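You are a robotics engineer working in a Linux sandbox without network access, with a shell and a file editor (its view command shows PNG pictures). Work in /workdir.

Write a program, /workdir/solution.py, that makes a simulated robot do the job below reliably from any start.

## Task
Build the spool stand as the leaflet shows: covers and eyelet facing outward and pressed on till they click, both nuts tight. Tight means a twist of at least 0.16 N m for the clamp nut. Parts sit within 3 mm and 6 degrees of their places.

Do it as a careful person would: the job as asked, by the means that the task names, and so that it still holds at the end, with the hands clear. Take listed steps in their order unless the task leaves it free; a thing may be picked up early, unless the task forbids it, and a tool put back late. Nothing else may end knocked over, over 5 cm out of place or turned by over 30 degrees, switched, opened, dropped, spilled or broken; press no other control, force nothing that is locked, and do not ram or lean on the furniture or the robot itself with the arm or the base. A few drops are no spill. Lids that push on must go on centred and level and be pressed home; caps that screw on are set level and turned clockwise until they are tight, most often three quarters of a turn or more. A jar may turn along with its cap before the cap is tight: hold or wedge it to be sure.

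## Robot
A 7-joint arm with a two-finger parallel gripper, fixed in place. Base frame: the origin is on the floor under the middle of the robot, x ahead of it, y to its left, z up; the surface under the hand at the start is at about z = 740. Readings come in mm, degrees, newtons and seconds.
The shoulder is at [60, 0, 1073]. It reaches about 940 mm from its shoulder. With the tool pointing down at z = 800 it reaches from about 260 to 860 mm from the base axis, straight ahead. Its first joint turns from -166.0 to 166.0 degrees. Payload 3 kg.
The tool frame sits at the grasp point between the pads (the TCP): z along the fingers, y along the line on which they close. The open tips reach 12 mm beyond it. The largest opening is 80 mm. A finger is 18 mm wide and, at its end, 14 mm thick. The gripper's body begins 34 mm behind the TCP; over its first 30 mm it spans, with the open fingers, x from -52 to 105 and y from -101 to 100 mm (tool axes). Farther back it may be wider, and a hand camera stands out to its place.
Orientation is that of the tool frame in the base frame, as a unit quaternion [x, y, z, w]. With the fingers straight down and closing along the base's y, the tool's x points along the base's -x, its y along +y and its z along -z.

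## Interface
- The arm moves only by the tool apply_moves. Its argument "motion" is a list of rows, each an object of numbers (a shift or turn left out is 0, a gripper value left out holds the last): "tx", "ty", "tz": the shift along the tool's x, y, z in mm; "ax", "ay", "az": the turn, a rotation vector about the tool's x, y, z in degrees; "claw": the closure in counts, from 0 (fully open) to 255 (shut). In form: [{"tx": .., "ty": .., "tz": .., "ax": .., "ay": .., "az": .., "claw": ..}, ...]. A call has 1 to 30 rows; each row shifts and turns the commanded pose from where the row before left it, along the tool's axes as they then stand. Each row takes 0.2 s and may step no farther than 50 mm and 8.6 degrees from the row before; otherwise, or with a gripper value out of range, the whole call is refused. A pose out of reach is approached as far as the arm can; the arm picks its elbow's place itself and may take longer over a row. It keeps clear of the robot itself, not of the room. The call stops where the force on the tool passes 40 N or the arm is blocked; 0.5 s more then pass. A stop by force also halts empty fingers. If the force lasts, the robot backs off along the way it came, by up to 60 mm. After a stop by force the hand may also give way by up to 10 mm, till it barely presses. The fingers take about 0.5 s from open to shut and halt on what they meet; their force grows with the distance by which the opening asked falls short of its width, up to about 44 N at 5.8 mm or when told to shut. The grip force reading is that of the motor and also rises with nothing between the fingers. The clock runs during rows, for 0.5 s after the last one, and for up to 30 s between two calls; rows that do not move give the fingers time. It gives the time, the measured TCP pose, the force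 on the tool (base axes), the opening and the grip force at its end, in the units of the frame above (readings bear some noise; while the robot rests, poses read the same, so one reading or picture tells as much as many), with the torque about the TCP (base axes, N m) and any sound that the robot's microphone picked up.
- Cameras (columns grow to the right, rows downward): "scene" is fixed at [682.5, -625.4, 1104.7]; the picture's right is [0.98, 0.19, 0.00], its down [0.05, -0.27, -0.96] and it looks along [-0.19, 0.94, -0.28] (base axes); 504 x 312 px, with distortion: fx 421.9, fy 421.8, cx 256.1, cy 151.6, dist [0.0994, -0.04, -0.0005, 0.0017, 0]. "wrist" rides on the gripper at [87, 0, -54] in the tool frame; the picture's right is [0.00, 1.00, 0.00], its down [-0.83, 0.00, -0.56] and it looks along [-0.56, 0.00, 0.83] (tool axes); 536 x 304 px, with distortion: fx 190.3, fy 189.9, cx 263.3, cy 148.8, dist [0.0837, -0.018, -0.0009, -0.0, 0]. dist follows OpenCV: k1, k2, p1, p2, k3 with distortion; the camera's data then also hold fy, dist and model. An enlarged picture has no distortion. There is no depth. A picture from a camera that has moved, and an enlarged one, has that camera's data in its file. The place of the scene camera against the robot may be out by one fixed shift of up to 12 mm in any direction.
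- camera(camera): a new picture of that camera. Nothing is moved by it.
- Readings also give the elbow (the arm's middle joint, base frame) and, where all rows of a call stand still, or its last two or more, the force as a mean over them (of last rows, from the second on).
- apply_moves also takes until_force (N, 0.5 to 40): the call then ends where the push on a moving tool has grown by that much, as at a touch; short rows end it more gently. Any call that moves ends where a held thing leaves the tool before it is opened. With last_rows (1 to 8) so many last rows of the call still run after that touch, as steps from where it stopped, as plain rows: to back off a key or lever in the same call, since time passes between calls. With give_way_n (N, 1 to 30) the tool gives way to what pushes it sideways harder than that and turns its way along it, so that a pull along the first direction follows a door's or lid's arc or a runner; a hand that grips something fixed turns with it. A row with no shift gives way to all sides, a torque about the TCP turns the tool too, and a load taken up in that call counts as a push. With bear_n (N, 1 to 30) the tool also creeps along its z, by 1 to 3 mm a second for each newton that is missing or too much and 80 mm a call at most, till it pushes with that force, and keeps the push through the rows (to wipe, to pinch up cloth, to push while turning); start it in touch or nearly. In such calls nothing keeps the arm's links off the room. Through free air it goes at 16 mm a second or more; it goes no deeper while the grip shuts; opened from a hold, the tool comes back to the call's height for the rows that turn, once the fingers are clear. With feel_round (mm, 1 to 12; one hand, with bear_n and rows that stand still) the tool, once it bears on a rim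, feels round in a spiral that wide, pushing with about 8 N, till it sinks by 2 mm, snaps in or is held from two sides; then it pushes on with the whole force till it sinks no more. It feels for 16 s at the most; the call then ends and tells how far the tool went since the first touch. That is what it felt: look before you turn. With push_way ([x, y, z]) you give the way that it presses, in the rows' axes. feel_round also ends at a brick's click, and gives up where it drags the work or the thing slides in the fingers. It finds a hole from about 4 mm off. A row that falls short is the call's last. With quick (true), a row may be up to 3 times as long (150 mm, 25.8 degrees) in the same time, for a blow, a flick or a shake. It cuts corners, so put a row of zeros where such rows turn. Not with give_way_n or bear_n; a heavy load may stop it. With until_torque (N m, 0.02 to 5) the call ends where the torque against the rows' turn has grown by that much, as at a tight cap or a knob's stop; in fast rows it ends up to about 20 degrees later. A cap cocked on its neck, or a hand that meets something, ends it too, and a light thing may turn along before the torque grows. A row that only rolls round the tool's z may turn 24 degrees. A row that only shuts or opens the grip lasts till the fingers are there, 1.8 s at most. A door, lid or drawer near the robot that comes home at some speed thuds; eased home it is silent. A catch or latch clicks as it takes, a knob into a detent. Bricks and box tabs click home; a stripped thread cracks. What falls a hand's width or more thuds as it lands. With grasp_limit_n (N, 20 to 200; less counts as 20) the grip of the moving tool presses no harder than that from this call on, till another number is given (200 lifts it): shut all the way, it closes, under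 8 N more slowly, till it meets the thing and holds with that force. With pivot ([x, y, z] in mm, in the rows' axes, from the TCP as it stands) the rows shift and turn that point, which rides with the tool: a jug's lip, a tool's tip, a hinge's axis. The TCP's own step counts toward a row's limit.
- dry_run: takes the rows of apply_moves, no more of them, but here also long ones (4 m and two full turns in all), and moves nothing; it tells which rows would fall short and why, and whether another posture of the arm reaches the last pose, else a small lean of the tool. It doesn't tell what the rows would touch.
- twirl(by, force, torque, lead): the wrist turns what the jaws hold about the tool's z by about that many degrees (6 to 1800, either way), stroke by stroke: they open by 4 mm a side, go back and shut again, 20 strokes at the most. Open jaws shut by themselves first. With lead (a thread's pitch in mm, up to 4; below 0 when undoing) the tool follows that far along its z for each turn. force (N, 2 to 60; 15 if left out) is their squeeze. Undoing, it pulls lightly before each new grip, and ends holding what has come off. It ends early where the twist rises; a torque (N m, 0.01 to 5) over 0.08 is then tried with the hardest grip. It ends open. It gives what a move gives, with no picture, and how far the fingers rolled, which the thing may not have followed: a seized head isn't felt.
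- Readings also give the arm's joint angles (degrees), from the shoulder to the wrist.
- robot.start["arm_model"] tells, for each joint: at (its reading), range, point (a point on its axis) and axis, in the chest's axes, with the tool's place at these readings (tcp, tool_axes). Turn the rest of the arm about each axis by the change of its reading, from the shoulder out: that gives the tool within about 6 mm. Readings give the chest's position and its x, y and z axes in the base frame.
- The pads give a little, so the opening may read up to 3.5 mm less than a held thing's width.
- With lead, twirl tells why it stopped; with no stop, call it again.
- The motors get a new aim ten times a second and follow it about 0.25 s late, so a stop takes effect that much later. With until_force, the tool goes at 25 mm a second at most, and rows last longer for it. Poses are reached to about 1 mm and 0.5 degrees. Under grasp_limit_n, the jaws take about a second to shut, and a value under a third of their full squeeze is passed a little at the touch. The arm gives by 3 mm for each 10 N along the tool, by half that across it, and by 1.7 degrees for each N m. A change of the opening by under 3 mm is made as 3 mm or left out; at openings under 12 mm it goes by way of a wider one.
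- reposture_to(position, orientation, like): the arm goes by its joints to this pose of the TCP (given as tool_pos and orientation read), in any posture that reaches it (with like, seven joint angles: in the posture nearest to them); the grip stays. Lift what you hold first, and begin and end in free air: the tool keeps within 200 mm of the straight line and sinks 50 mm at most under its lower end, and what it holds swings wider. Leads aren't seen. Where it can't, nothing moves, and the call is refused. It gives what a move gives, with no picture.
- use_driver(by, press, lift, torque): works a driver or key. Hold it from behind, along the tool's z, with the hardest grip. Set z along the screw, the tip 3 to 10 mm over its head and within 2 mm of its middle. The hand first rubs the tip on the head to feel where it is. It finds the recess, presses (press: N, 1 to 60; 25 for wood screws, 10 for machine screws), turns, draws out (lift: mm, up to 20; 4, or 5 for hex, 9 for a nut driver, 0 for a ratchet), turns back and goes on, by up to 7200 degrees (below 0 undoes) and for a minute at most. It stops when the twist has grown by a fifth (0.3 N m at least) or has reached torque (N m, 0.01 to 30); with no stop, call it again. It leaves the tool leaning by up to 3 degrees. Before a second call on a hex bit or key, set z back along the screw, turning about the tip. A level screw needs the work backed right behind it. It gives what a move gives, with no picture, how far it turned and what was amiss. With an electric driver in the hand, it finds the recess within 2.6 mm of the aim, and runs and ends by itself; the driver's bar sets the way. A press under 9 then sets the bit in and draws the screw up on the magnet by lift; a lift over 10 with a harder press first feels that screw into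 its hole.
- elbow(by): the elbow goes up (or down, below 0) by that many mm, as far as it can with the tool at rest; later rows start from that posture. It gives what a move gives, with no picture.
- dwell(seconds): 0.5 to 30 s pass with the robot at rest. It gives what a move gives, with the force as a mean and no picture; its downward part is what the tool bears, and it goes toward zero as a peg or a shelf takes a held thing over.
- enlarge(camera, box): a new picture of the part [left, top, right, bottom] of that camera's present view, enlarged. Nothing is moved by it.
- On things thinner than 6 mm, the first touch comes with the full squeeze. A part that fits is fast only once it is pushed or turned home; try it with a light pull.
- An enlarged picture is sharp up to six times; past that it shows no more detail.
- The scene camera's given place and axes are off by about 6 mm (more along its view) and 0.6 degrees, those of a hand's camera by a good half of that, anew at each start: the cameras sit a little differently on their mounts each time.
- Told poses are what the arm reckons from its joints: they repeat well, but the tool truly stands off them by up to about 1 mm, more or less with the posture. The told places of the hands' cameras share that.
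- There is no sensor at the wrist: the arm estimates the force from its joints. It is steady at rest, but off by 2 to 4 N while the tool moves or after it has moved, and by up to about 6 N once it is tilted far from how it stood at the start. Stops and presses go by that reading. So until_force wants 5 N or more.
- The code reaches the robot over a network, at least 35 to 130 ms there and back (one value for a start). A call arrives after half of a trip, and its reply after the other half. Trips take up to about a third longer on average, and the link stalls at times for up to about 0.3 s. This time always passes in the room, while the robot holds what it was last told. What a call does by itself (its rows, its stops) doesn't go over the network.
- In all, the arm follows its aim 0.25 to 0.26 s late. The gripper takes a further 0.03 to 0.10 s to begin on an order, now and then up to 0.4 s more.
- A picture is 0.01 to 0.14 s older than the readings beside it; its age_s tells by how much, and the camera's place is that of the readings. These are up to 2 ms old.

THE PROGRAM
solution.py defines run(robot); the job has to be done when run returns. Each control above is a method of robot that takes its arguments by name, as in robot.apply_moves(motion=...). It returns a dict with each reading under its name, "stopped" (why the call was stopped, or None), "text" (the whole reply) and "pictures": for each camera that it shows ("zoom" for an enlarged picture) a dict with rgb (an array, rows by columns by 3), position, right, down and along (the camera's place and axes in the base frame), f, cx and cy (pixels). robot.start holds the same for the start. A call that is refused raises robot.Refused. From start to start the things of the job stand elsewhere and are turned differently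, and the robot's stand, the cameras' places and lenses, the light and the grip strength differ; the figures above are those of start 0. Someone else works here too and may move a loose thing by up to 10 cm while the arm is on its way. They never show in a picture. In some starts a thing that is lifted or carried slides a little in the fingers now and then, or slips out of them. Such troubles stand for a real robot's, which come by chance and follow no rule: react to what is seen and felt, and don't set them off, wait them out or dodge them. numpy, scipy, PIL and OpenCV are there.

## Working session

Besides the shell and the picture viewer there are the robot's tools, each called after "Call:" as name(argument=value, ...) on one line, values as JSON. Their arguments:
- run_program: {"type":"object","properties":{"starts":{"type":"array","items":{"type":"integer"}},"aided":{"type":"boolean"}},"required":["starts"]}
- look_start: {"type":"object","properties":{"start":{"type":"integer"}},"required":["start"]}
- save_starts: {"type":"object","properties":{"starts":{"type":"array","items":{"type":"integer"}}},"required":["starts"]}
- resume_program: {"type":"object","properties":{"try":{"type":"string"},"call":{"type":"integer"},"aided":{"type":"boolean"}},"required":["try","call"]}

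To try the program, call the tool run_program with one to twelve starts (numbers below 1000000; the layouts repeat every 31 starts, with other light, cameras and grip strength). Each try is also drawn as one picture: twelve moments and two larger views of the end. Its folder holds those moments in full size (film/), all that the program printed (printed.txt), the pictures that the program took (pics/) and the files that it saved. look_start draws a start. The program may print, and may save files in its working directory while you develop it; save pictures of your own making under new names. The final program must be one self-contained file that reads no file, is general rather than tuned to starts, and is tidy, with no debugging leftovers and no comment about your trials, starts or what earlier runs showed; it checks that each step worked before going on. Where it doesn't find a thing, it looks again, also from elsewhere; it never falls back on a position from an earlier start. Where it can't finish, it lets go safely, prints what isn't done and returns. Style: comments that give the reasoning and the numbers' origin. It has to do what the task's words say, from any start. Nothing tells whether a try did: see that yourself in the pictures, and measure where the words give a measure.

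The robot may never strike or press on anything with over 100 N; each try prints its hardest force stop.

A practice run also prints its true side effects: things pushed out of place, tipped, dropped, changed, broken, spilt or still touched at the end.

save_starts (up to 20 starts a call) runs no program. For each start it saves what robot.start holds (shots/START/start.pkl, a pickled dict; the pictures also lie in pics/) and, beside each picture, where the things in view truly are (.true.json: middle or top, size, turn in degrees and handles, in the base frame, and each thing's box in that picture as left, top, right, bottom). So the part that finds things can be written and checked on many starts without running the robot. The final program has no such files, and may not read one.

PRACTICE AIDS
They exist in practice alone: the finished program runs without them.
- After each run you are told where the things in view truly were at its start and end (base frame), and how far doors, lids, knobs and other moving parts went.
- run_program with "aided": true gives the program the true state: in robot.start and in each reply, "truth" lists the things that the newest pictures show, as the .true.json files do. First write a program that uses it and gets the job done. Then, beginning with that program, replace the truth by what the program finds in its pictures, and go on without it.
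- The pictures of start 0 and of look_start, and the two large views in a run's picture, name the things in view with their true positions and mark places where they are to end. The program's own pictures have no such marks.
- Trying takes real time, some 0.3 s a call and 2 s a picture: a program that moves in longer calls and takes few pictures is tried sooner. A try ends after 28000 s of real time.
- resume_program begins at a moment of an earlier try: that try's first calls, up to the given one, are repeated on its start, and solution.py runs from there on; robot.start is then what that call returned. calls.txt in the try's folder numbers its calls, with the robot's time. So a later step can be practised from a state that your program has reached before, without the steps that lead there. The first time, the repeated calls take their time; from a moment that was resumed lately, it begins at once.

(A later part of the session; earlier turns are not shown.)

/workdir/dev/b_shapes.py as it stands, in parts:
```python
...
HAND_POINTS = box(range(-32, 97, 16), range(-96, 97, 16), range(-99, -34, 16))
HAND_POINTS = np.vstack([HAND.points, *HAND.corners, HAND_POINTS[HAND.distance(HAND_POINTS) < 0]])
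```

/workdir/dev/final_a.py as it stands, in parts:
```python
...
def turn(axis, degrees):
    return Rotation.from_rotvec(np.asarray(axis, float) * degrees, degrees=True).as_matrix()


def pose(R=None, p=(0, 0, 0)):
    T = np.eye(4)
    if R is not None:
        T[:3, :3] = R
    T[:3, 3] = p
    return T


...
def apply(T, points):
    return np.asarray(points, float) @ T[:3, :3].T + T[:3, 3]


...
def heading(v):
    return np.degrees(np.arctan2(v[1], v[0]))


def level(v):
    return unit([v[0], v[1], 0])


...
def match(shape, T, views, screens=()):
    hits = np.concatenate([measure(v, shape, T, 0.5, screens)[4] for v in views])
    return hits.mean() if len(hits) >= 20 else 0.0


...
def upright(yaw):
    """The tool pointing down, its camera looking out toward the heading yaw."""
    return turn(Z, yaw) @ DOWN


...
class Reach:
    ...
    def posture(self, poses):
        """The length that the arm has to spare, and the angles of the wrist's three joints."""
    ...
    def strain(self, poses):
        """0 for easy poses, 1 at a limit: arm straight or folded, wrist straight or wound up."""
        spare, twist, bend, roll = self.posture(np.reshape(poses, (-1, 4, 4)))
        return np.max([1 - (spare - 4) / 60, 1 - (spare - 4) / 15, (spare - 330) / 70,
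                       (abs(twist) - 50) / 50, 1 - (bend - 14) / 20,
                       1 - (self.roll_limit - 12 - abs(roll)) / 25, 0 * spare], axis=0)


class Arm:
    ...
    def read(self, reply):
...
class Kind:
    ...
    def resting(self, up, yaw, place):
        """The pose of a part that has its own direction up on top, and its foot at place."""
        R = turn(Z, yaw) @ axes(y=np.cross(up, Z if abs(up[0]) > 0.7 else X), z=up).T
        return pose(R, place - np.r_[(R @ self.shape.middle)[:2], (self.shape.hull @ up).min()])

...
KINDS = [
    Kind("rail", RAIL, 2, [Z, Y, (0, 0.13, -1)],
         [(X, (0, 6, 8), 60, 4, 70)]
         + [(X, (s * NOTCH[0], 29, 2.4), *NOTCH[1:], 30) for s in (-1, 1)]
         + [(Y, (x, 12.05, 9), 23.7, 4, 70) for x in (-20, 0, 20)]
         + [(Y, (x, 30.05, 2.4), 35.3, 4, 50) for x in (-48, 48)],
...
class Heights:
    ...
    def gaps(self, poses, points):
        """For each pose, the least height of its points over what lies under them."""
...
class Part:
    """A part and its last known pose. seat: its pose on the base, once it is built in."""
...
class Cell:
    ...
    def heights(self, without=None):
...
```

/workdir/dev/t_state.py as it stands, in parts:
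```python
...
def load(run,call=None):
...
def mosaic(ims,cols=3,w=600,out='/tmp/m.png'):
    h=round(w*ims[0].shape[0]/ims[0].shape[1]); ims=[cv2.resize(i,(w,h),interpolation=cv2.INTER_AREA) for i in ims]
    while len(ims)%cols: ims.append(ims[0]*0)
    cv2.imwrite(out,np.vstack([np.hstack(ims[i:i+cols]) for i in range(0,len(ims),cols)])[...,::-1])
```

```bash
cd /workdir/dev; cat > t39.py <<'E'
from t_state import *
c=load('046_start221',173)
r=c.arm.reach
k=KINDS[0]
p=Part(k,k.resting(Z,-97,np.array([944,332.6,740.]))); c.parts.append(p)
print(p.pose, np.linalg.norm(p.middle-r.shoulder))
pts=apply(p.pose,p.shape.hull); print(np.linalg.norm(pts-r.shoulder,axis=1).min())
az=heading(p.middle-r.shoulder)
for spin in (0,180,90):
  for lean in (0,20,40,50,60,65,70):
    R=turn(turn(Z,az)@Y,-lean)@upright(az+spin)
    T=pose(R,p.middle-5*level(p.middle-r.shoulder)+3*Z)
    sp=r.posture(T[None]); print(spin,lean,T[:3,2].round(2),np.round(sp,0).ravel(),r.strain(T).round(2),c.heights(p).gaps(T[None],HAND_POINTS).round())
E
python3 t39.py; grep -n "HAND_POINTS\b" -B25 -A3 b_shapes.py | sed -n 1,70p
```

```text
[[ -0.12   0.99   0.   920.23]
 [ -0.99  -0.12   0.   335.52]
 [  0.     0.     1.   740.  ]
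 [  0.     0.     0.     1.  ]] 998.6545548887262
963.9949969958668
0 0 [ 0.  0. -1.] [-140.    0.   70.   45.] [10.58] [46.]
0 20 [ 0.32  0.12 -0.94] [-82.   0.  47.  45.] [6.74] [18.]
0 40 [ 0.6   0.23 -0.77] [-52.   0.  21.  45.] [4.7] [-20.]
0 50 [ 0.72  0.27 -0.64] [-49.   0.   8.  45.] [4.52] [-38.]
0 60 [ 0.81  0.3  -0.5 ] [-55.  -0.  -1.  45.] [4.93] [-56.]
0 65 [ 0.85  0.32 -0.42] [ -85.  180.    1. -135.] [6.9] [-66.]
0 70 [ 0.88  0.33 -0.34] [ -74.  180.    4. -135.] [6.17] [-76.]
180 0 [ 0.  0. -1.] [-140.    0.   70. -135.] [10.58] [46.]
180 20 [ 0.32  0.12 -0.94] [ -82.    0.   47. -135.] [6.74] [28.]
180 40 [ 0.6   0.23 -0.77] [ -52.    0.   21. -135.] [4.7] [4.]
180 50 [ 0.72  0.27 -0.64] [ -49.    0.    8. -135.] [4.52] [-8.]
180 60 [ 0.81  0.3  -0.5 ] [ -55.   -0.   -1. -135.] [4.93] [-19.]
180 65 [ 0.85  0.32 -0.42] [-85. 180.   1.  45.] [6.9] [-25.]
180 70 [ 0.88  0.33 -0.34] [-74. 180.   4.  45.] [6.17] [-30.]
90 0 [ 0.  0. -1.] [-140.    0.   70.  -45.] [10.58] [38.]
90 20 [ 0.32  0.12 -0.94] [-82.   0.  47. -45.] [6.74] [3.]
90 40 [ 0.6   0.23 -0.77] [-52.   0.  21. -45.] [4.7] [-32.]
90 50 [ 0.72  0.27 -0.64] [-49.   0.   8. -45.] [4.52] [-48.]
90 60 [ 0.81  0.3  -0.5 ] [-55.  -0.  -1. -45.] [4.93] [-64.]
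90 65 [ 0.85  0.32 -0.42] [-85. 180.   1. 135.] [6.9] [-71.]
90 70 [ 0.88  0.33 -0.34] [-74. 180.   4. 135.] [6.17] [-78.]
79-PAD_OUTLINE = (PAD - 2.5, TIP), (PAD, TIP - 2.5), (PAD, -5.5)
80-
81-
82-def finger_blocks(opening):
83-    w = opening / 2
84-    tip = [(s * x, w + y, z) for x, z in PAD_OUTLINE for s in (-1, 1) for y in (0, FINGER)]
85-    shank = [(s * x, w + y, z) for s in (-1, 1) for x, y, z in (
86-        (PAD, 8, -5.5), (PAD, FINGER, -5.5), (10, 26, -22.5), (10.5, 26, -34), (10.5, 11, -34))]
87-    return [np.array(b) * (1, s, 1) for b in (tip, shank) for s in (-1, 1)]
88-
89-
90-@functools.lru_cache(None)
91-def fingers(opening):
92-    return Shape(finger_blocks(opening), step=4)
93-
94-
95-# Body, the box at its back, the camera, and the flange and wrist above them. The box and the
96-# camera are drawn 23 mm too tall, which covers the hand's straight way in and out of a grasp.
97-HAND = Shape([
98-    np.vstack([box((-x, x), (-y, y), (z,)) for x, y, z in (
99-        (18, 96, -34), (22, 102, -42), (31, 102, -110))]),
100-    box((-52, -28), (-16, 16), (-105, -44.5)),
101-    np.array([(x, y, z) for y in (-15, 15)
102-              for x, z in ((76, -63), (96, -50), (110, -71), (110, -94), (28, -118), (28, -95))]),
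103-    box((-55, 55), (-100, 100), (-170, -110)), box((-55, 55), (-55, 55), (-280, -170))], step=11)
104:HAND_POINTS = box(range(-32, 97, 16), range(-96, 97, 16), range(-99, -34, 16))
105:HAND_POINTS = np.vstack([HAND.points, *HAND.corners, HAND_POINTS[HAND.distance(HAND_POINTS) < 0]])
```

```bash
cd /workdir/runs/046_start228; awk '/DROP nut/{f=1} f' log.txt | grep -v "seed\|inspect\| base 0\|twirl\| cost " | cut -c1-170 | sed -n '1,75p'
```

```text
1719 #1156 DROP nut [-17 -14 85]
1723 #1159 STEP 9 nut 2629
1900 #1315 plan nut w 23.5 tcp [0 0 16.4] z [0 0 -1] cam 0.0 to None
1910 #1318 locate nut 5 0.97 [-0.7 0.1 0] [755.2 144.1 754.5] [0 0 1]
1918 #1325 grip -0.4 27.8 [0.13 -0.26 0.3] [-0.1 -0.1 -0.1] [-0.8 1 -0.8] [34.9 58.1 -29.2 83.3 34.1 47.5 8.8]
1934 #1338 before [-0.36 0.09 -14.69] [-0.26 0.28 -0.01] [37.4 41.5 -1.6 97.3 2.5 41.8 -108.3]
1948 #1348 left 5.79 4.6
1972 #1361 ! None {'fingers rolled': 150.0 'strokes': 2} [-0.2 1.0 -0.7]
1987 #1365 ! None {'fingers rolled': 150.0 'strokes': 2} [-0.1 2.3 -2.4]
2002 #1371 ! None {'fingers rolled': 150.0 'strokes': 2} [-0.3 0.5 -1.7]
2020 #1379 ! None {'fingers rolled': 150.0 'strokes': 2} [0.0 0.4 -1.4]
2038 #1388 ! None {'fingers rolled': 150.0 'strokes': 2} [0.2 1.5 -1.4]
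2054 #1395 ! None {'fingers rolled': 150.0 'strokes': 2} [-0.4 1.4 -2.2]
2074 #1405 ! None {'fingers rolled': 150.0 'strokes': 2} [0.7 1.3 -1.8]
2088 #1409 ! None {'fingers rolled': 150.0 'strokes': 2} [-0.1 1.5 -1.9]
2103 #1414 ! None {'fingers rolled': 150.0 'strokes': 2} [0.2 0.9 -2.1]
2120 #1422 ! None {'fingers rolled': 150.0 'strokes': 2} [0.3 1.5 -2.3]
2135 #1426 ! None {'fingers rolled': 150.0 'strokes': 2} [-0.6 0.5 -2.2]
2154 #1436 ! None {'fingers rolled': 150.0 'strokes': 2} [-0.3 0.9 -1.5]
2170 #1442 ! None {'fingers rolled': 150.0 'strokes': 2} [0.5 2.0 -1.6]
2186 #1448 ! None {'fingers rolled': 150.0 'strokes': 2} [0.3 0.5 -1.1]
2201 #1453 ! None {'fingers rolled': 150.0 'strokes': 2} [0.1 0.6 0.0]
2221 #1458 ! the twist at the wrist rose to the torque asked for {'fingers rolled': 23.0 'strokes': 2} [-0.4 1.5 -1.3]
2238 #1463 ! the twist at the wrist rose to the torque asked for {'fingers rolled': 22.0 'strokes': 2} [0.6 0.6 -1.9]
2257 #1467 ! None {'fingers rolled': 150.0 'strokes': 3} [0.7 1.4 -1.2]
2284 #1477 ! None {'fingers rolled': 150.0 'strokes': 3} [-0.4 -0.2 -1.0]
2303 #1482 ! the twist at the wrist rose to the torque asked for {'fingers rolled': 2.0 'strokes': 2} [-0.3 2.6 -1.8]
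2310 #1487 slip [-0.11 0.13 0.17] 27.6
2315 #1493 confirm nut 0.97 [0.2 0.1 0] [-1 0.1 0]
2317 #1494 STEP 10 nut 3658
2469 #1645 SETBACK Setback('no nut in sight')
2480 #1646 STEP 10 nut 3882
2649 #1800 SETBACK Setback('no nut in sight')
2661 #1801 STEP 10 nut 4215
2823 #1953 SETBACK Setback('no nut in sight')
2837 #1954 STEP 10 nut 4581
2992 #2107 SETBACK Setback('no nut in sight')
3004 #2108 STEP 10 nut 4914
3157 #2260 SETBACK Setback('no nut in sight')
3171 #2261 STEP 10 nut 5196
3328 #2414 SETBACK Setback('no nut in sight')
3340 #2415 STEP 10 nut 5478
3492 #2568 SETBACK Setback('no nut in sight')
3503 #2569 STEP 10 nut 5750
3660 #2727 plan nut w 23.5 tcp [0 10.5 9.5] z [0 -0.97 -0.26] cam 0.38 to ([162 561 760] [0 1 0])
3683 #2730 toppled? 0.3 0.08 [0 0 1]
3683 #2730 locate nut 5 0.3 [-4.2 4.6 -0.2] [-20 647.3 752.3] [0 0.96 0.29]
3683 #2731 toppled? 0.31 0.23 [0 1 0]
3683 #2731 locate nut 22 0.31 [-20.5 20.7 -0.2] [-36.3 663.4 752.3] [0 0.96 0.29]
3812 #2884 SETBACK Setback('no nut in sight')
3819 #2885 STEP 10 nut 6281
3983 #3039 plan nut w 23.5 tcp [0 10.5 9.5] z [0 -0.97 -0.26] cam 0.38 to ([162 561 760] [0 1 0])
4012 #3042 toppled? 0.3 0.07 [0 0 1]
4012 #3042 locate nut 5 0.3 [-3.6 3.9 -0.2] [-19.5 646.8 752.3] [0 0.96 0.29]
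4012 #3043 toppled? 0.3 0.28 [0 1 0]
4012 #3043 locate nut 22 0.3 [-17.7 18 -0.2] [-33.7 660.9 752.3] [0 0.96 0.29]
4085 #3135 plan nut w 23.5 tcp [0 5 17] z [0 -0.63 -0.78] cam 0.31 to ([383 547 748] [0 0 1])
4105 #3138 toppled? 0.5 0.41 [0 0 1]
4105 #3138 locate nut 5 0.5 [1.5 -1.9 -2.2] [268.1 467.8 754.5] [0 0 1]
4105 #3138 plan nut w 23.5 tcp [0 0 16.4] z [0 0 -1] cam 0.0 to None
4112 #3140 locate nut 5 0.62 [-1.2 -0.3 0] [266.9 467.5 754.5] [0 0 1]
4120 #3147 grip -3.2 28.2 [0.37 0.18 0.3] [0.2 0 0.1] [0.2 0.2 -3.6] [57.7 29.1 6.9 132.9 -11.1 18.5 -30.4]
4125 #3151 SETBACK Setback('the nut has slid in the fingers')
4125 #3151 STEP 10 nut 6866
4125 #3151 plan nut w 23.5 tcp [-0.3 3.4 19.7] z [0 -0.15 -0.99] cam -0.0 to ([388 548 748] [0 0 1])
4130 #3152 ! stopped in row 6: the held thing left the tool; the commanded pose is now the measured one [1.2 0.4 -2.8]
4130 #3152 SETBACK Setback('stopped in row 6: the held thing left the tool; the commanded pose is now the measured one')
4130 #3152 onward) ~~~~~~~~~~~~~^^^^^^^^ File "solution.py" line 2177 in put_down self.travel(shifted(target @ self.grasp.tool 28 * Z)) ~~~~~~~~~~~^^^^^^^^^^^^^^^^^^^^^^^
```

```bash
cd /workdir/runs/046_start223; awk '/DROP nut/{f=1} f' log.txt | grep -v "seed\|inspect\| base 0\|twirl\| cost " | cut -c1-150 | awk '/STEP 1[01]/{f=1} f' | sed -n '1,60p'; grep -c . log.txt; grep SETBACK log.txt | cut -c1-100 | tail -20
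```

```text
2332 #1593 STEP 10 nut 3911
2512 #1752 SETBACK Setback('no nut in sight')
2520 #1753 STEP 10 nut 4307
2695 #1911 SETBACK Setback('no nut in sight')
2701 #1912 STEP 10 nut 4697
2862 #2067 SETBACK Setback('no nut in sight')
2870 #2068 STEP 10 nut 5023
3042 #2223 SETBACK Setback('no nut in sight')
3047 #2224 STEP 10 nut 5348
3194 #2378 SETBACK Setback('no nut in sight')
3200 #2379 STEP 10 nut 5626
3342 #2532 SETBACK Setback('no nut in sight')
3346 #2533 STEP 10 nut 5886
3496 #2685 SETBACK Setback('no nut in sight')
3502 #2686 STEP 10 nut 6168
3508 #2703 plan nut w 23.5 tcp [0 6 15.5] z [0 -0.54 -0.84] cam 0.54 to ([664 205 748] [0 0 1])
3522 #2706 locate nut 5 0.77 [-0.6 -0.3 0] [551.5 375.8 754.5] [0 0 1]
3529 #2713 grip -0.9 37.6 [-0.1 0.65 -0.31] [0 0 -0.1] [2.8 -2.5 1.7] [75.1 48.1 -39.9 121 -41.4 -5.4 -86.4]
3547 #2726 put [0.07 -0.04 -3.75] [0.1 -0.1 -0.1] [53.7 53.1 -31.6 97.3 -8.6 45.8 -64.8]
3552 #2729 plan nut w 23.5 tcp [0 0 16.4] z [0 0 -1] cam -0.0 to None
3559 #2732 toppled? 0.59 0.64 [0 0 -1]
3559 #2732 locate nut 5 0.59 [-0.9 0.1 0] [663.6 204.6 754.5] [-0.01 0.01 1]
3567 #2739 grip -0.9 37.9 [0.77 -0.24 0.25] [-0.1 -0.2 -0.3] [1 -1.8 -0.1] [56.4 53.7 -40.9 101.6 49.9 45.1 51.4]
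3573 #2743 SETBACK Setback('the nut has slid in the fingers')
3573 #2743 STEP 10 nut 6278
3573 #2743 plan nut w 23.5 tcp [-0.1 4.5 21] z [0 0.08 -1] cam -0.0 to ([495 476 748] [0 0 1])
3592 #2755 put [0.03 0.78 -3.92] [-0.1 -0.2 0] [74.8 49.4 -29.8 99.7 38 44.2 27.5]
3598 #2758 plan nut w 23.5 tcp [0 0 16.4] z [0 0 -1] cam -0.0 to None
3600 #2761 locate nut 5 0.64 [-4.8 0.8 0] [489.9 477.4 754.5] [0 0 1]
3609 #2768 grip -0.9 37.9 [-0.31 0.59 -0.5] [0.2 -0.2 -0.1] [2.4 -0.5 0.1] [78.9 50.1 -32.8 101.6 39.5 40.5 42.8]
3622 #2780 before [0.13 -0.16 -15.02] [0.1 -0.2 -0.29] [52.9 60.7 -26.4 67.4 27.3 57.3 -9.6]
3627 #2784 wiggle 14.5 3.3
3631 #2785 wiggle 14.5 3.4
3636 #2787 wiggle 14.5 3.8
3640 #2788 wiggle 14.5 4.4
3644 #2789 wiggle 14.3 3.2
3653 #2794 left 6.92 4.5
3674 #2805 ! None {'fingers rolled': 150.0 'strokes': 2} [1.9 -1.7 3.5]
3689 #2811 ! None {'fingers rolled': 150.0 'strokes': 2} [0.4 -2.2 0.8]
3704 #2816 ! None {'fingers rolled': 150.0 'strokes': 2} [1.0 0.0 0.5]
3717 #2820 ! None {'fingers rolled': 150.0 'strokes': 2} [1.3 -1.2 0.1]
3732 #2825 ! None {'fingers rolled': 150.0 'strokes': 2} [0.7 -0.5 0.4]
3750 #2835 ! None {'fingers rolled': 150.0 'strokes': 2} [2.5 -0.4 0.2]
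3766 #2843 ! None {'fingers rolled': 150.0 'strokes': 2} [2.0 -0.4 1.4]
3780 #2847 ! None {'fingers rolled': 150.0 'strokes': 2} [1.2 -0.8 0.9]
3797 #2855 ! None {'fingers rolled': 150.0 'strokes': 2} [0.3 -1.8 -0.1]
3815 #2865 ! None {'fingers rolled': 150.0 'strokes': 2} [0.2 -0.9 0.7]
3829 #2870 ! None {'fingers rolled': 150.0 'strokes': 2} [0.6 -1.1 0.3]
3844 #2875 ! None {'fingers rolled': 150.0 'strokes': 2} [2.2 0.2 -0.3]
3858 #2879 ! None {'fingers rolled': 150.0 'strokes': 2} [0.7 -0.6 -1.0]
795
418 #224 SETBACK Setback('the rail has slipped')
608 #361 SETBACK Setback('the bearing has slid in the fingers')
1774 #1265 SETBACK Setback('the fingers missed the nut')
2512 #1752 SETBACK Setback('no nut in sight')
2695 #1911 SETBACK Setback('no nut in sight')
2862 #2067 SETBACK Setback('no nut in sight')
3042 #2223 SETBACK Setback('no nut in sight')
3194 #2378 SETBACK Setback('no nut in sight')
3342 #2532 SETBACK Setback('no nut in sight')
3496 #2685 SETBACK Setback('no nut in sight')
3573 #2743 SETBACK Setback('the nut has slid in the fingers')
```

```bash
cd /workdir/runs; python3 - <<'E'
import glob,re,collections
tot=collections.Counter()
for d in sorted(glob.glob('/workdir/runs/04[0-6]_*'))+sorted(glob.glob('/workdir/runs/03[5-9]_*')):
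    try: L=open(d+'/log.txt').read().splitlines()
    except: continue
    J={}
    try:
        for l in open(d+'/joints.txt'):
            m=re.match(r'(\d+) \[(.*?)\]',l); J[int(m.group(1))]=[float(x) for x in m.group(2).split(',')]
    except: pass
    ev=[]; g=None; n=0
    for l in L:
        w=l.split()
        if len(w)>3 and w[2]=='plan': kind=w[3]
        if len(w)>2 and w[2]=='grip': g=(int(w[0]),int(w[1][1:])); n+=1
        if 'SETBACK' in l and ('left the tool' in l or 'has slipped' in l or 'has slid' in l) and g:
            c=int(w[1][1:]); a,b=J.get(g[1]),J.get(c)
            dist=round(((a[0]-b[0])**2+(a[1]-b[1])**2)**.5) if a and b else None
            ev.append(f"{kind}:{'slid' if 'slid' in l else 'out'}:{int(w[0])-g[0]}s:{dist}mm")
    tot['grips']+=n; tot['starts']+=1
    if ev: print(d[-12:].strip('/'),n,' '.join(ev)[:200])
print(tot)
E
```

```text
040_start63 7 eyelet:slid:197s:Nonemm eyelet:slid:247s:Nonemm eyelet:slid:176s:Nonemm
040_start64 7 eyelet:slid:190s:Nonemm eyelet:slid:337s:Nonemm
040_start65 7 eyelet:slid:211s:Nonemm eyelet:slid:142s:Nonemm eyelet:slid:146s:Nonemm
040_start72 9 eyelet:slid:201s:Nonemm eyelet:slid:140s:Nonemm eyelet:slid:56s:Nonemm
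040_start74 7 eyelet:slid:481s:Nonemm eyelet:slid:143s:Nonemm
040_start76 8 eyelet:slid:253s:Nonemm eyelet:out:8s:Nonemm eyelet:out:5s:Nonemm
041_start100 17 cover:out:7s:Nonemm
041_start101 19 rail:out:3s:Nonemm rail:out:3s:Nonemm bearing:slid:8s:Nonemm cover:out:7s:Nonemm
041_start109 28 cover:out:4s:Nonemm eyelet:out:5s:Nonemm
041_start96 26 bar:slid:8s:Nonemm
041_start97 33 rail:out:2s:Nonemm cover:out:5s:Nonemm
043_start125 29 bearing:slid:5s:Nonemm bar:slid:6s:Nonemm
043_start132 26 bearing:out:10s:168mm
043_start133 5 rail:out:4s:125mm
043_start135 30 rail:out:2s:0mm bearing:slid:5s:Nonemm
043_start139 20 rail:out:5s:83mm rail:out:2s:0mm bearing:out:4s:111mm cover:out:7s:121mm
044_start160 39 rail:out:2s:0mm rail:out:6s:85mm bearing:out:7s:103mm cover:out:5s:279mm
044_start163 26 bearing:out:4s:14mm bearing:slid:92s:Nonemm bearing:slid:9s:Nonemm cover:out:6s:148mm
044_start164 38 cover:out:2s:3mm
044_start167 37 cover:out:90s:225mm
045_start187 28 rail:out:4s:69mm bearing:slid:7s:Nonemm
045_start190 31 rail:out:3s:0mm cover:out:3s:0mm
045_start193 30 rail:out:4s:58mm
045_start199 26 cover:out:2s:0mm
045_start203 25 rail:slid:4s:Nonemm
046_start222 42 rail:out:9s:117mm nut:slid:6s:Nonemm
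046_start223 35 rail:out:2s:0mm bearing:slid:5s:Nonemm nut:slid:6s:Nonemm
046_start224 43 rail:out:2s:1mm bearing:out:1s:1mm bearing:out:0s:0mm
046_start225 30 nut:out:4s:54mm
046_start228 32 rail:out:4s:78mm nut:slid:5s:Nonemm nut:out:10s:207mm
s/036_start1 37 rail:out:4s:Nonemm rail:out:3s:Nonemm rail:out:1s:Nonemm guide:out:6s:Nonemm eyelet:slid:5s:Nonemm
036_start12 30 cover:out:2s:Nonemm
036_start15 30 cover:out:3s:Nonemm
s/036_start2 32 cover:slid:8s:Nonemm cover:slid:8s:Nonemm
s/036_start4 31 bearing:out:7s:Nonemm
s/036_start8 27 rail:out:5s:Nonemm
s/036_start9 27 bearing:out:15s:Nonemm
037_start31 11 eyelet:slid:45s:Nonemm eyelet:slid:42s:Nonemm eyelet:slid:40s:Nonemm eyelet:slid:52s:Nonemm eyelet:slid:70s:Nonemm eyelet:slid:39s:Nonemm eyelet:slid:86s:Nonemm
037_start32 5 eyelet:slid:58s:Nonemm
037_start33 12 eyelet:slid:45s:Nonemm eyelet:slid:43s:Nonemm eyelet:slid:44s:Nonemm eyelet:slid:30s:Nonemm
037_start34 11 eyelet:slid:53s:Nonemm eyelet:slid:78s:Nonemm eyelet:out:99s:Nonemm eyelet:out:80s:Nonemm
037_start36 5 eyelet:slid:88s:Nonemm
037_start37 7 eyelet:slid:53s:Nonemm
037_start38 5 eyelet:slid:46s:Nonemm
037_start39 14 eyelet:slid:54s:Nonemm eyelet:slid:38s:Nonemm eyelet:slid:53s:Nonemm eyelet:slid:54s:Nonemm
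037_start40 12 eyelet:slid:82s:Nonemm eyelet:slid:64s:Nonemm eyelet:slid:48s:Nonemm
037_start41 8 eyelet:slid:74s:Nonemm eyelet:slid:8s:Nonemm
037_start42 19 eyelet:slid:96s:Nonemm eyelet:slid:52s:Nonemm eyelet:slid:41s:Nonemm eyelet:slid:47s:Nonemm eyelet:slid:42s:Nonemm eyelet:slid:40s:Nonemm eyelet:slid:93s:Nonemm eyelet:slid:44s:Nonemm
038_start32 26 eyelet:slid:74s:Nonemm eyelet:slid:88s:Nonemm
038_start37 7 eyelet:slid:51s:Nonemm
038_start39 24 eyelet:slid:100s:Nonemm eyelet:slid:5s:Nonemm eyelet:slid:5s:Nonemm
038_start40 17 eyelet:slid:91s:Nonemm eyelet:slid:112s:Nonemm eyelet:slid:90s:Nonemm
038_start41 25 eyelet:slid:57s:Nonemm eyelet:slid:55s:Nonemm eyelet:slid:136s:Nonemm eyelet:slid:49s:Nonemm eyelet:slid:9s:Nonemm eyelet:slid:56s:Nonemm eyelet:slid:50s:Nonemm eyelet:slid:9s:Nonemm
038_start43 7 eyelet:out:17s:Nonemm
038_start44 8 eyelet:slid:92s:Nonemm
038_start45 9 eyelet:slid:51s:Nonemm
038_start46 21 eyelet:slid:46s:Nonemm eyelet:slid:52s:Nonemm eyelet:slid:49s:Nonemm
039_start32 18 eyelet:slid:95s:Nonemm
039_start39 9 eyelet:slid:277s:Nonemm
039_start41 10 eyelet:out:4s:Nonemm
039_start42 6 eyelet:slid:269s:Nonemm eyelet:slid:460s:Nonemm
039_start43 9 eyelet:out:4s:Nonemm eyelet:slid:247s:Nonemm eyelet:slid:288s:Nonemm
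039_start44 9 eyelet:slid:182s:Nonemm eyelet:slid:227s:Nonemm eyelet:slid:152s:Nonemm eyelet:slid:180s:Nonemm
039_start45 8 eyelet:slid:73s:Nonemm eyelet:slid:144s:Nonemm
039_start46 10 eyelet:slid:104s:Nonemm eyelet:slid:143s:Nonemm
Counter({'grips': 2345, 'starts': 113})
```

```bash
cd /workdir/dev; python3 - <<'E'
from t_state import *
import glob
ims=[cv2.imread(f)[...,::-1] for f in sorted(glob.glob('/workdir/runs/046_start228/ov31[3-5]*'))]
print(sorted(glob.glob('/workdir/runs/046_start228/ov31[3-5]*')))
ims.append(cv2.imread(sorted(glob.glob('/workdir/runs/046_start228/film/*'))[-1])[...,::-1])
mosaic(ims,2,560)
E
grep "seed nut" /workdir/runs/046_start228/log.txt | tail -5; echo; awk '/DROP nut/{f=1} f' /workdir/runs/046_start223/log.txt | grep -v "inspect\|twirl\| cost " | cut -c1-150 | head -24;  grep "seed nut" /workdir/runs/046_start223/log.txt | grep "\[55[0-9] 3[678][0-9]\]" | cut -c1-120 | tail -8
```

```text
['/workdir/runs/046_start228/ov3138_locate.jpg', '/workdir/runs/046_start228/ov3140_locate.jpg', '/workdir/runs/046_start228/ov3151_inspect.jpg']
4074 #3125 seed nut 0 [186 442] 0.07 ([196.9 449.1 746.5] [0 0 1])
4074 #3126 seed nut 0 [276 350] 0.11 ([274.5 339.9 748.3] [0.01 0.3 0.95])
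4074 #3127 seed nut 0 [67 524] 0.5 ([59.2 533 751.8] [0 1 0])
4085 #3134 seed nut 0 [161 457] 0.19 ([159.1 460.1 746.5] [0 0 1])
4085 #3135 seed nut 0 [268 472] 0.73 ([266.6 469.6 756.7] [0.39 -0.02 0.92])

1618 #1136 DROP nut [47 -47 90]
1621 #1139 STEP 9 nut 2604
1626 #1147 seed nut 0 [515 391] 0.12 ([519.6 395 754.5] [0 0 1])
1626 #1148 seed nut 0 [411 420] 0.33 ([411.4 418.4 759.7] [0 1 0])
1626 #1149 seed nut 0 [569 445] 0.47 ([571.1 447.1 759.9] [0 1 -0.03])
1626 #1150 seed nut 0 [628 336] 0.24 ([638.1 340 760.3] [0 0.96 0.29])
1634 #1163 seed nut 0 [411 419] 0.34 ([410.9 419.1 754.5] [0 0 1])
1634 #1164 seed nut 0 [569 446] 0.31 ([566.9 443.1 754.5] [0 0 1])
1634 #1165 seed nut 0 [637 329] 0.47 ([638.1 337.2 754.5] [0 0 -1])
1647 #1172 seed nut 0 [550 371] 0.4 ([551.9 375.3 754.5] [0 0 1])
1647 #1173 seed nut 0 [411 420] 0.38 ([411.3 418.3 754.5] [0 0 1])
1647 #1174 seed nut 0 [495 206] 0.34 ([487.3 213.1 752.9] [0 0.97 -0.24])
1647 #1175 seed nut 0 [578 371] 0.24 ([584.7 370.6 759.7] [0 1 0])
1647 #1176 seed nut 0 [620 412] 0.18 ([629.5 402.9 761.3] [0 0.94 -0.34])
1659 #1183 seed nut 0 [617 330] 0.16 ([628.7 334.1 759.8] [0 1 0])
1666 #1190 seed nut 0 [569 447] 0.36 ([566.2 452 754.5] [0 0 1])
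1666 #1191 seed nut 0 [676 448] 0.15 ([679.1 440.8 754.5] [0 0 1])
1683 #1204 seed nut 0 [569 446] 0.52 ([573.2 445.5 759.8] [0 1 0])
1683 #1205 seed nut 0 [411 419] 0.22 ([413.9 417.5 759.7] [0 1 0])
1695 #1212 seed nut 0 [573 446] 0.28 ([565 449.2 760.2] [0 0.95 0.33])
1695 #1213 seed nut 0 [666 452] 0.13 ([673.4 454.7 754.5] [0 0 1])
1695 #1214 seed nut 0 [236 459] 0.22 ([230.4 460.6 746.5] [0 0 1])
1695 #1216 seed nut 0 [204 498] 0.31 ([189.5 502.6 747.2] [0.11 0 0.99])
1712 #1223 seed nut 0 [412 419] 0.32 ([411.8 418.7 754.5] [0 0 -1])
3076 #2270 seed nut 0 [551 378] 0.63 ([550.6 377.6 754.5] [0 0 1])
3156 #2354 seed nut 0 [553 382] 0.29 ([550.6 377.7 754.5] [0 0 1])
3194 #2378 seed nut 0 [550 373] 0.49 ([551.5 376.4 754.5] [0 0 -1])
3306 #2509 seed nut 0 [553 382] 0.29 ([550.4 377.6 754.5] [0 0 1])
3342 #2532 seed nut 0 [551 373] 0.47 ([551.5 376.3 754.5] [0 0 -1])
3459 #2661 seed nut 0 [553 382] 0.24 ([550.6 377.9 754.5] [0 0 1])
3496 #2685 seed nut 0 [552 372] 0.5 ([551.4 376.7 754.5] [0 0 -1])
3508 #2703 seed nut 0 [554 376] 0.77 ([552 376.1 754.5] [0 0 1])
```

View /tmp/m.png

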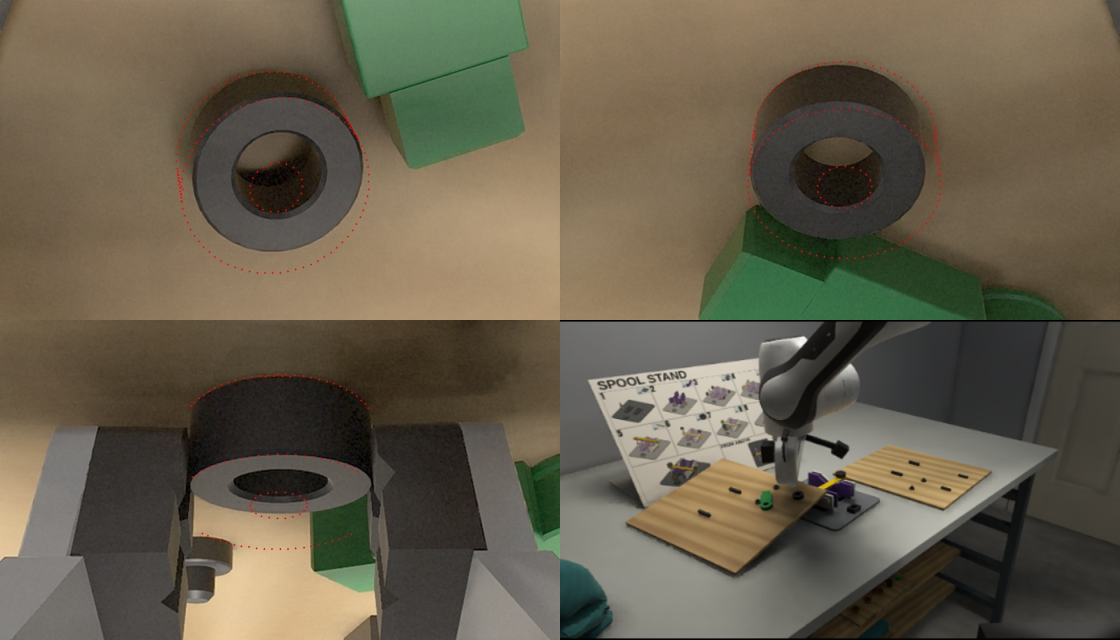

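```bash
cd /workdir/dev; sed -n '1,/^def find_heaped/p' e_find.py | sed -n '1,215p'
```

```text
from b_shapes import *  # build:drop
from c_view import *  # build:drop
from z_dev import LOG, TRACE  # build:drop


# ---------------------------------------------------------------- finding things

LEVEL = (8, 8, 1e-3, 1e-3, 1e-3, 4)    # the freedom of a thing that stands flat on the table

# Hue, saturation and brightness after the table has been made a neutral grey of 1.
COLOURS = {
    "wood": ((28, 0.28, 0.3), (42, 0.6, 3)),
    "cloth": ((158, 0.3, 0.08), (205, 1, 3)),
    "rail": ((250, 0.3, 0.15), (290, 1, 3)),
    "guide": ((108, 0.25, 0.12), (153, 1, 3)),
    "bar": ((43, 0.55, 0.4), (62, 1, 3)),
    "eyelet": ((4, 0.55, 0.24), (27, 1, 3)),
    "bearing": ((210, 0.27, 0.08), (243, 1, 3))}


def table_colour(views):
    """The commonest tint among the brighter half of the pixels."""
    pixels = np.vstack([v.rgb[::3, ::3].reshape(-1, 3) for v in views]) + 1.0
    pixels = pixels[pixels.sum(1) > np.median(pixels.sum(1))]
    tint = np.log(pixels[:, ::2] / pixels[:, 1:2])
    counts, edges, _ = np.histogram2d(*tint.T, bins=80, range=[(-0.4, 0.4)] * 2)
    peak = np.unravel_index(ndimage.gaussian_filter(counts, 2).argmax(), counts.shape)
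    return np.median(pixels[np.linalg.norm(tint - edges[list(peak)], axis=1) < 0.04], axis=0)


def colour_mask(view, name, grey):
    smooth = cv2.GaussianBlur(view.rgb, (0, 0), 0.8)
    rgb = (smooth / grey).astype(np.float32)
    hsv = cv2.cvtColor(rgb, cv2.COLOR_RGB2HSV)
    # White, black and steel depend on the lamp, so they are judged against 50 mm round about.
    size = int(np.clip(50 * view.scale(view.on_plane(view.size / 2, TABLE)), 9, 250))
    around = np.ones((size, size), np.uint8)
    if name in COLOURS:
        # In the dark, grain alone makes for some saturation.
        mask = (cv2.inRange(hsv, *COLOURS[name]) > 0) & (hsv[..., 1] * hsv[..., 2] > 0.05)
    elif name == "cover":
        mask = (rgb > 1.13 * cv2.morphologyEx(rgb, cv2.MORPH_OPEN, around)).all(2)
        mask &= (hsv[..., 1] < 0.17) & (hsv[..., 2] > 0.85)
    elif name == "rim":
        # A cover on its edge has its faces in shade, and shows as a bright strip 5 mm wide.
        pale, disc = rgb.min(2), cv2.getStructuringElement(cv2.MORPH_ELLIPSE, (size // 3 | 1,) * 2)
        mask = pale > np.maximum(1.17 * cv2.morphologyEx(pale, cv2.MORPH_OPEN, disc), 0.4)
        mask &= hsv[..., 1] < 0.17
    elif name == "nut":
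        mask = rgb[..., 0] < 0.68 * cv2.morphologyEx(rgb[..., 0], cv2.MORPH_CLOSE, around)
        mask &= hsv[..., 1] < 0.33
    else:
        change = np.log((smooth + 12.0) / (cv2.medianBlur(smooth, size | 1) + 12.0))
        mask = (np.ptp(change, axis=2) > 0.2) | (abs(change.mean(2)) > 0.22)
    return (mask & (view.open > 0)).astype(np.uint8)


def blobs(views, name, grey, height, short, long):
    """Middles of the patches of a colour whose sides lie in these ranges, the best seen first."""
    fill = {"bearing": 0.1, "steel": 0.55}.get(name, 0.4)
    found = []
    for view in views:
        mask = colour_mask(view, name, grey)
        if name == "bearing":
            # Seen from aslant, the ring of its seal breaks up.
            size = int(np.clip(5 * view.scale(view.on_plane(view.size / 2, TABLE)), 1, 25))
            mask = cv2.morphologyEx(mask, cv2.MORPH_CLOSE, np.ones((size | 1,) * 2, np.uint8))
        outlines = cv2.findContours(mask, cv2.RETR_EXTERNAL, cv2.CHAIN_APPROX_NONE)[0]
        clear = cv2.erode(view.open, np.ones((7, 7), np.uint8), borderValue=0)
        for pixels in (o[:, 0] for o in outlines if len(o) > 12):
            ground = view.on_plane(pixels, height)[:, :2].astype(np.float32)
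            middle, sides, _ = cv2.minAreaRect(ground)
            if (short[0] < min(sides) < short[1] and long[0] < max(sides) < long[1]
                    and cv2.contourArea(ground) > fill * np.prod(sides)):
                middle = np.r_[middle, height]
                whole = clear[pixels[:, 1], pixels[:, 0]].all()
                steep = unit(view.eye - middle)[2]
                found.append((whole + steep * min(view.scale(middle), 2) / 2, middle, view))
    return [f[1:] for f in sorted(found, key=lambda f: -f[0])]


def seeing(views, point, radius):
    """The views that take in a place, those first that have it nearest their middle."""
    views = [v for v in views if v.inside(v.project(point), -0.5 * radius * v.scale(point))]
    return sorted(views, key=lambda v: np.linalg.norm(v.project(point) - v.size / 2))


def best_fit(shape, starts, views, sigma, reaches, screens=(), frame=np.eye(3)):
    fits = [fit(shape, T, views, sigma, reaches, screens, frame) for T in starts]
    return max(fits, key=lambda f: f[1])


def find_boards(views, grey):
    boards = []
    for middle, _ in blobs(views, "wood", grey, TABLE + BOARD_THICK, (170, 330), (200, 370)):
        if all(np.linalg.norm(middle - T[:3, 3]) > 150 for T in boards):
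            near = seeing(views, middle, 200)
            rests = [pose(turn(Z, a), (*middle[:2], TABLE)) for a in range(0, 180, 4)]
            starts = scan(BOARD, rests, grid(64, 8), near[:2], 8)[:2]
            T, quality = best_fit(BOARD, starts, near, LEVEL, (12, 8, 5, 3))
            LOG('board', T[:3, 3].round(), round(quality, 2))  # build:dev
            if quality > 0.3:
                boards.append(T)
    return boards


def find_base(views, near, screens=()):
    rests = [pose(turn(Z, a), (*near[:2], TABLE)) for a in range(0, 360, 5)]
    views = seeing(views, near, 100)
    starts = scan(BASE, rests, grid(126, 7), views[:1], 7)[:3]
    T, quality = best_fit(BASE, starts, views, LEVEL, (8, 6, 4, 3, 2), screens)
    return base_way_round(T, views), quality


def base_way_round(T, views):
    """Only the guide's socket tells the base's two ends apart."""
    return max((T, T @ pose(turn(Z, 180))), key=lambda P: match(SOCKET, P, views, [(BASE, P, -0.1)]))


def find_leaflet(views, near, facing):
    rests = [pose(turn(Z, facing + a), (*near[:2], TABLE)) for a in range(-24, 25, 2)]
    starts = scan(LEAFLET, rests, grid((160, 88), 8, turn(Z, facing)), views, 8)[:3]
    return best_fit(LEAFLET, starts, views, LEVEL, (10, 7, 5, 3))[0]


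def rough_mount(views, base):
    """The camera's shift on its mount and the base's pose, near enough for calibrate.

    The base has too many parallel edges to be followed from afar, so each view is searched on
    its own. In each the base seems displaced by the mount's shift, turned as the camera is.
    """
    rests = [base @ pose(turn(Z, a)) for a in (-3, -1.5, 0, 1.5, 3)]
    shifts = box(range(-18, 19, 2), range(-18, 19, 2), range(-9, 10, 3))
    fits = [best_fit(BASE, scan(BASE, rests, shifts, [view], 2)[:3], [view], (3, 3, 4, 0.3, 0.3, 2),
                     (3, 2, 1.5, 1, 0.7)) for view in views]
    # The unknowns are the shift and the base's x and y; a poor fit counts for little.
    rows, values = [np.eye(3, 5) / 3.5], [np.zeros(3)]
    for view, (T, quality) in zip(views, fits):
        rows.append(np.hstack([-view.told[:3, :3], np.eye(3, 2)]) * 4 * quality ** 4)
        values.append((T[:3, 3] - TABLE * Z) * 4 * quality ** 4)
    found = np.linalg.lstsq(np.vstack(rows), np.concatenate(values), rcond=None)[0]
    yaw = heading(sum(T[:3, 0] * quality ** 4 for T, quality in fits))
    LOG('rough', [round(q, 2) for _, q in fits], found.round(1))  # build:dev
    return pose(p=found[:3]), pose(turn(Z, yaw), (*found[3:], TABLE))


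def calibrate(views, things, mount):
    """The hand camera's true pose on its mount, from level things seen from several sides.

    things: [shape, pose] pairs; their places and headings are corrected along with it.
    """
    count = 6 + 3 * len(things)
    # The task's figures for the mount's error, 3.5 mm and 0.35 degrees, hold it loosely.
    prior = np.r_[np.repeat([3.5, np.radians(0.35)], 3), np.tile([20, 20, 0.2], len(things))] ** -2
    for reach in (3, 2, 1.5, 1, 0.7, 0.7):
        normal, pull = np.diag(prior), np.zeros(count)
        pull[:6] = -prior[:6] * np.r_[mount[:3, 3], np.radians(rotation_vector(mount[:3, :3]))]
        for view in views:
            view.pose = view.told @ mount
            for i, (shape, T) in enumerate(things):
                points, slope, miss, weight, _ = measure(view, shape, T, reach)
                rows = np.zeros((len(miss), count))
                rows[:, :3] = -slope @ view.pose[:3, :3]
                rows[:, 3:6] = -np.cross(points - view.eye, slope) @ view.pose[:3, :3]
                rows[:, 6 + 3 * i:8 + 3 * i] = slope[:, :2]
                rows[:, 8 + 3 * i] = np.cross(points - T[:3, 3], slope)[:, 2]
                normal += rows.T @ (rows * weight[:, None])
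                pull += rows.T @ (weight * miss)
        step = np.linalg.solve(normal, pull)
        mount = mount @ pose(turn(np.degrees(step[3:6]), 1), step[:3])
        for thing, (x, y, a) in zip(things, step[6:].reshape(-1, 3)):
            thing[1] = shifted(thing[1] @ pose(turn(Z, np.degrees(a))), (x, y, 0))
    for view in views:
        view.pose = view.told @ mount
    return mount


def colour_share(kind, T, view, grey):
    """How well the part's outline and the patch of its colour cover each other, up to 1."""
    drawn, mask = view.silhouette(kind.shape, T), colour_mask(view, kind.name, grey)
    around = cv2.dilate(drawn, np.ones((3, 3), np.uint8),
                        iterations=int(np.clip(4 * view.scale(T[:3, 3]), 1, 50)))
    share = (mask & drawn).sum() / max(1, ((mask & around) | drawn).sum())
    if kind.name == "bearing":
        # Only its seals are blue, and from the side they don't show.
        return np.clip(share / 0.15, 0.6 * (abs(unit(view.eye - T[:3, 3]) @ T[:3, 2]) < 0.35), 1)
    if kind.name == "cover" and T[2, 1] > 0.45:
        share = max(share, view.covered(colour_mask(view, "rim", grey), apply(T, COVER_RIM)[None])[0])
    return min(1, share / 0.65)


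def levelled(kind, T, within):
    """T, set truly level if it is that near to one of the part's ways of resting."""
    T = kind.twins(T)[0]
    top = max((T[:3, :3] @ up for up in kind.lies), key=lambda top: top[2])
    if 1e-6 < angle_between(top, Z) < within:
        R = turn(unit(np.cross(top, Z)), angle_between(top, Z))
        return turned(T, R, apply(T, kind.shape.middle))
    return T


def is_level(kind, T):
    return any(angle_between(kind.twins(T)[0][:3, :3] @ up, Z) < 0.3 for up in kind.lies)


def right_way_round(kind, T, view, screens=()):
    """T, turned over if the holes that only one face has tell so, where that face is well seen.

    The rims' match is over 0.55 where they are, and under 0.35 on the blank face.
    """
    if kind.holes:
        holes, middle = kind.holes
        centre = holes.points.mean(0)
        facing = unit(view.eye - apply(T, centre)) @ T[:3, 2] * np.sign(centre[2] - middle)
        poses = T, T @ turned(np.eye(4), turn(Y, 180), middle * Z)
```

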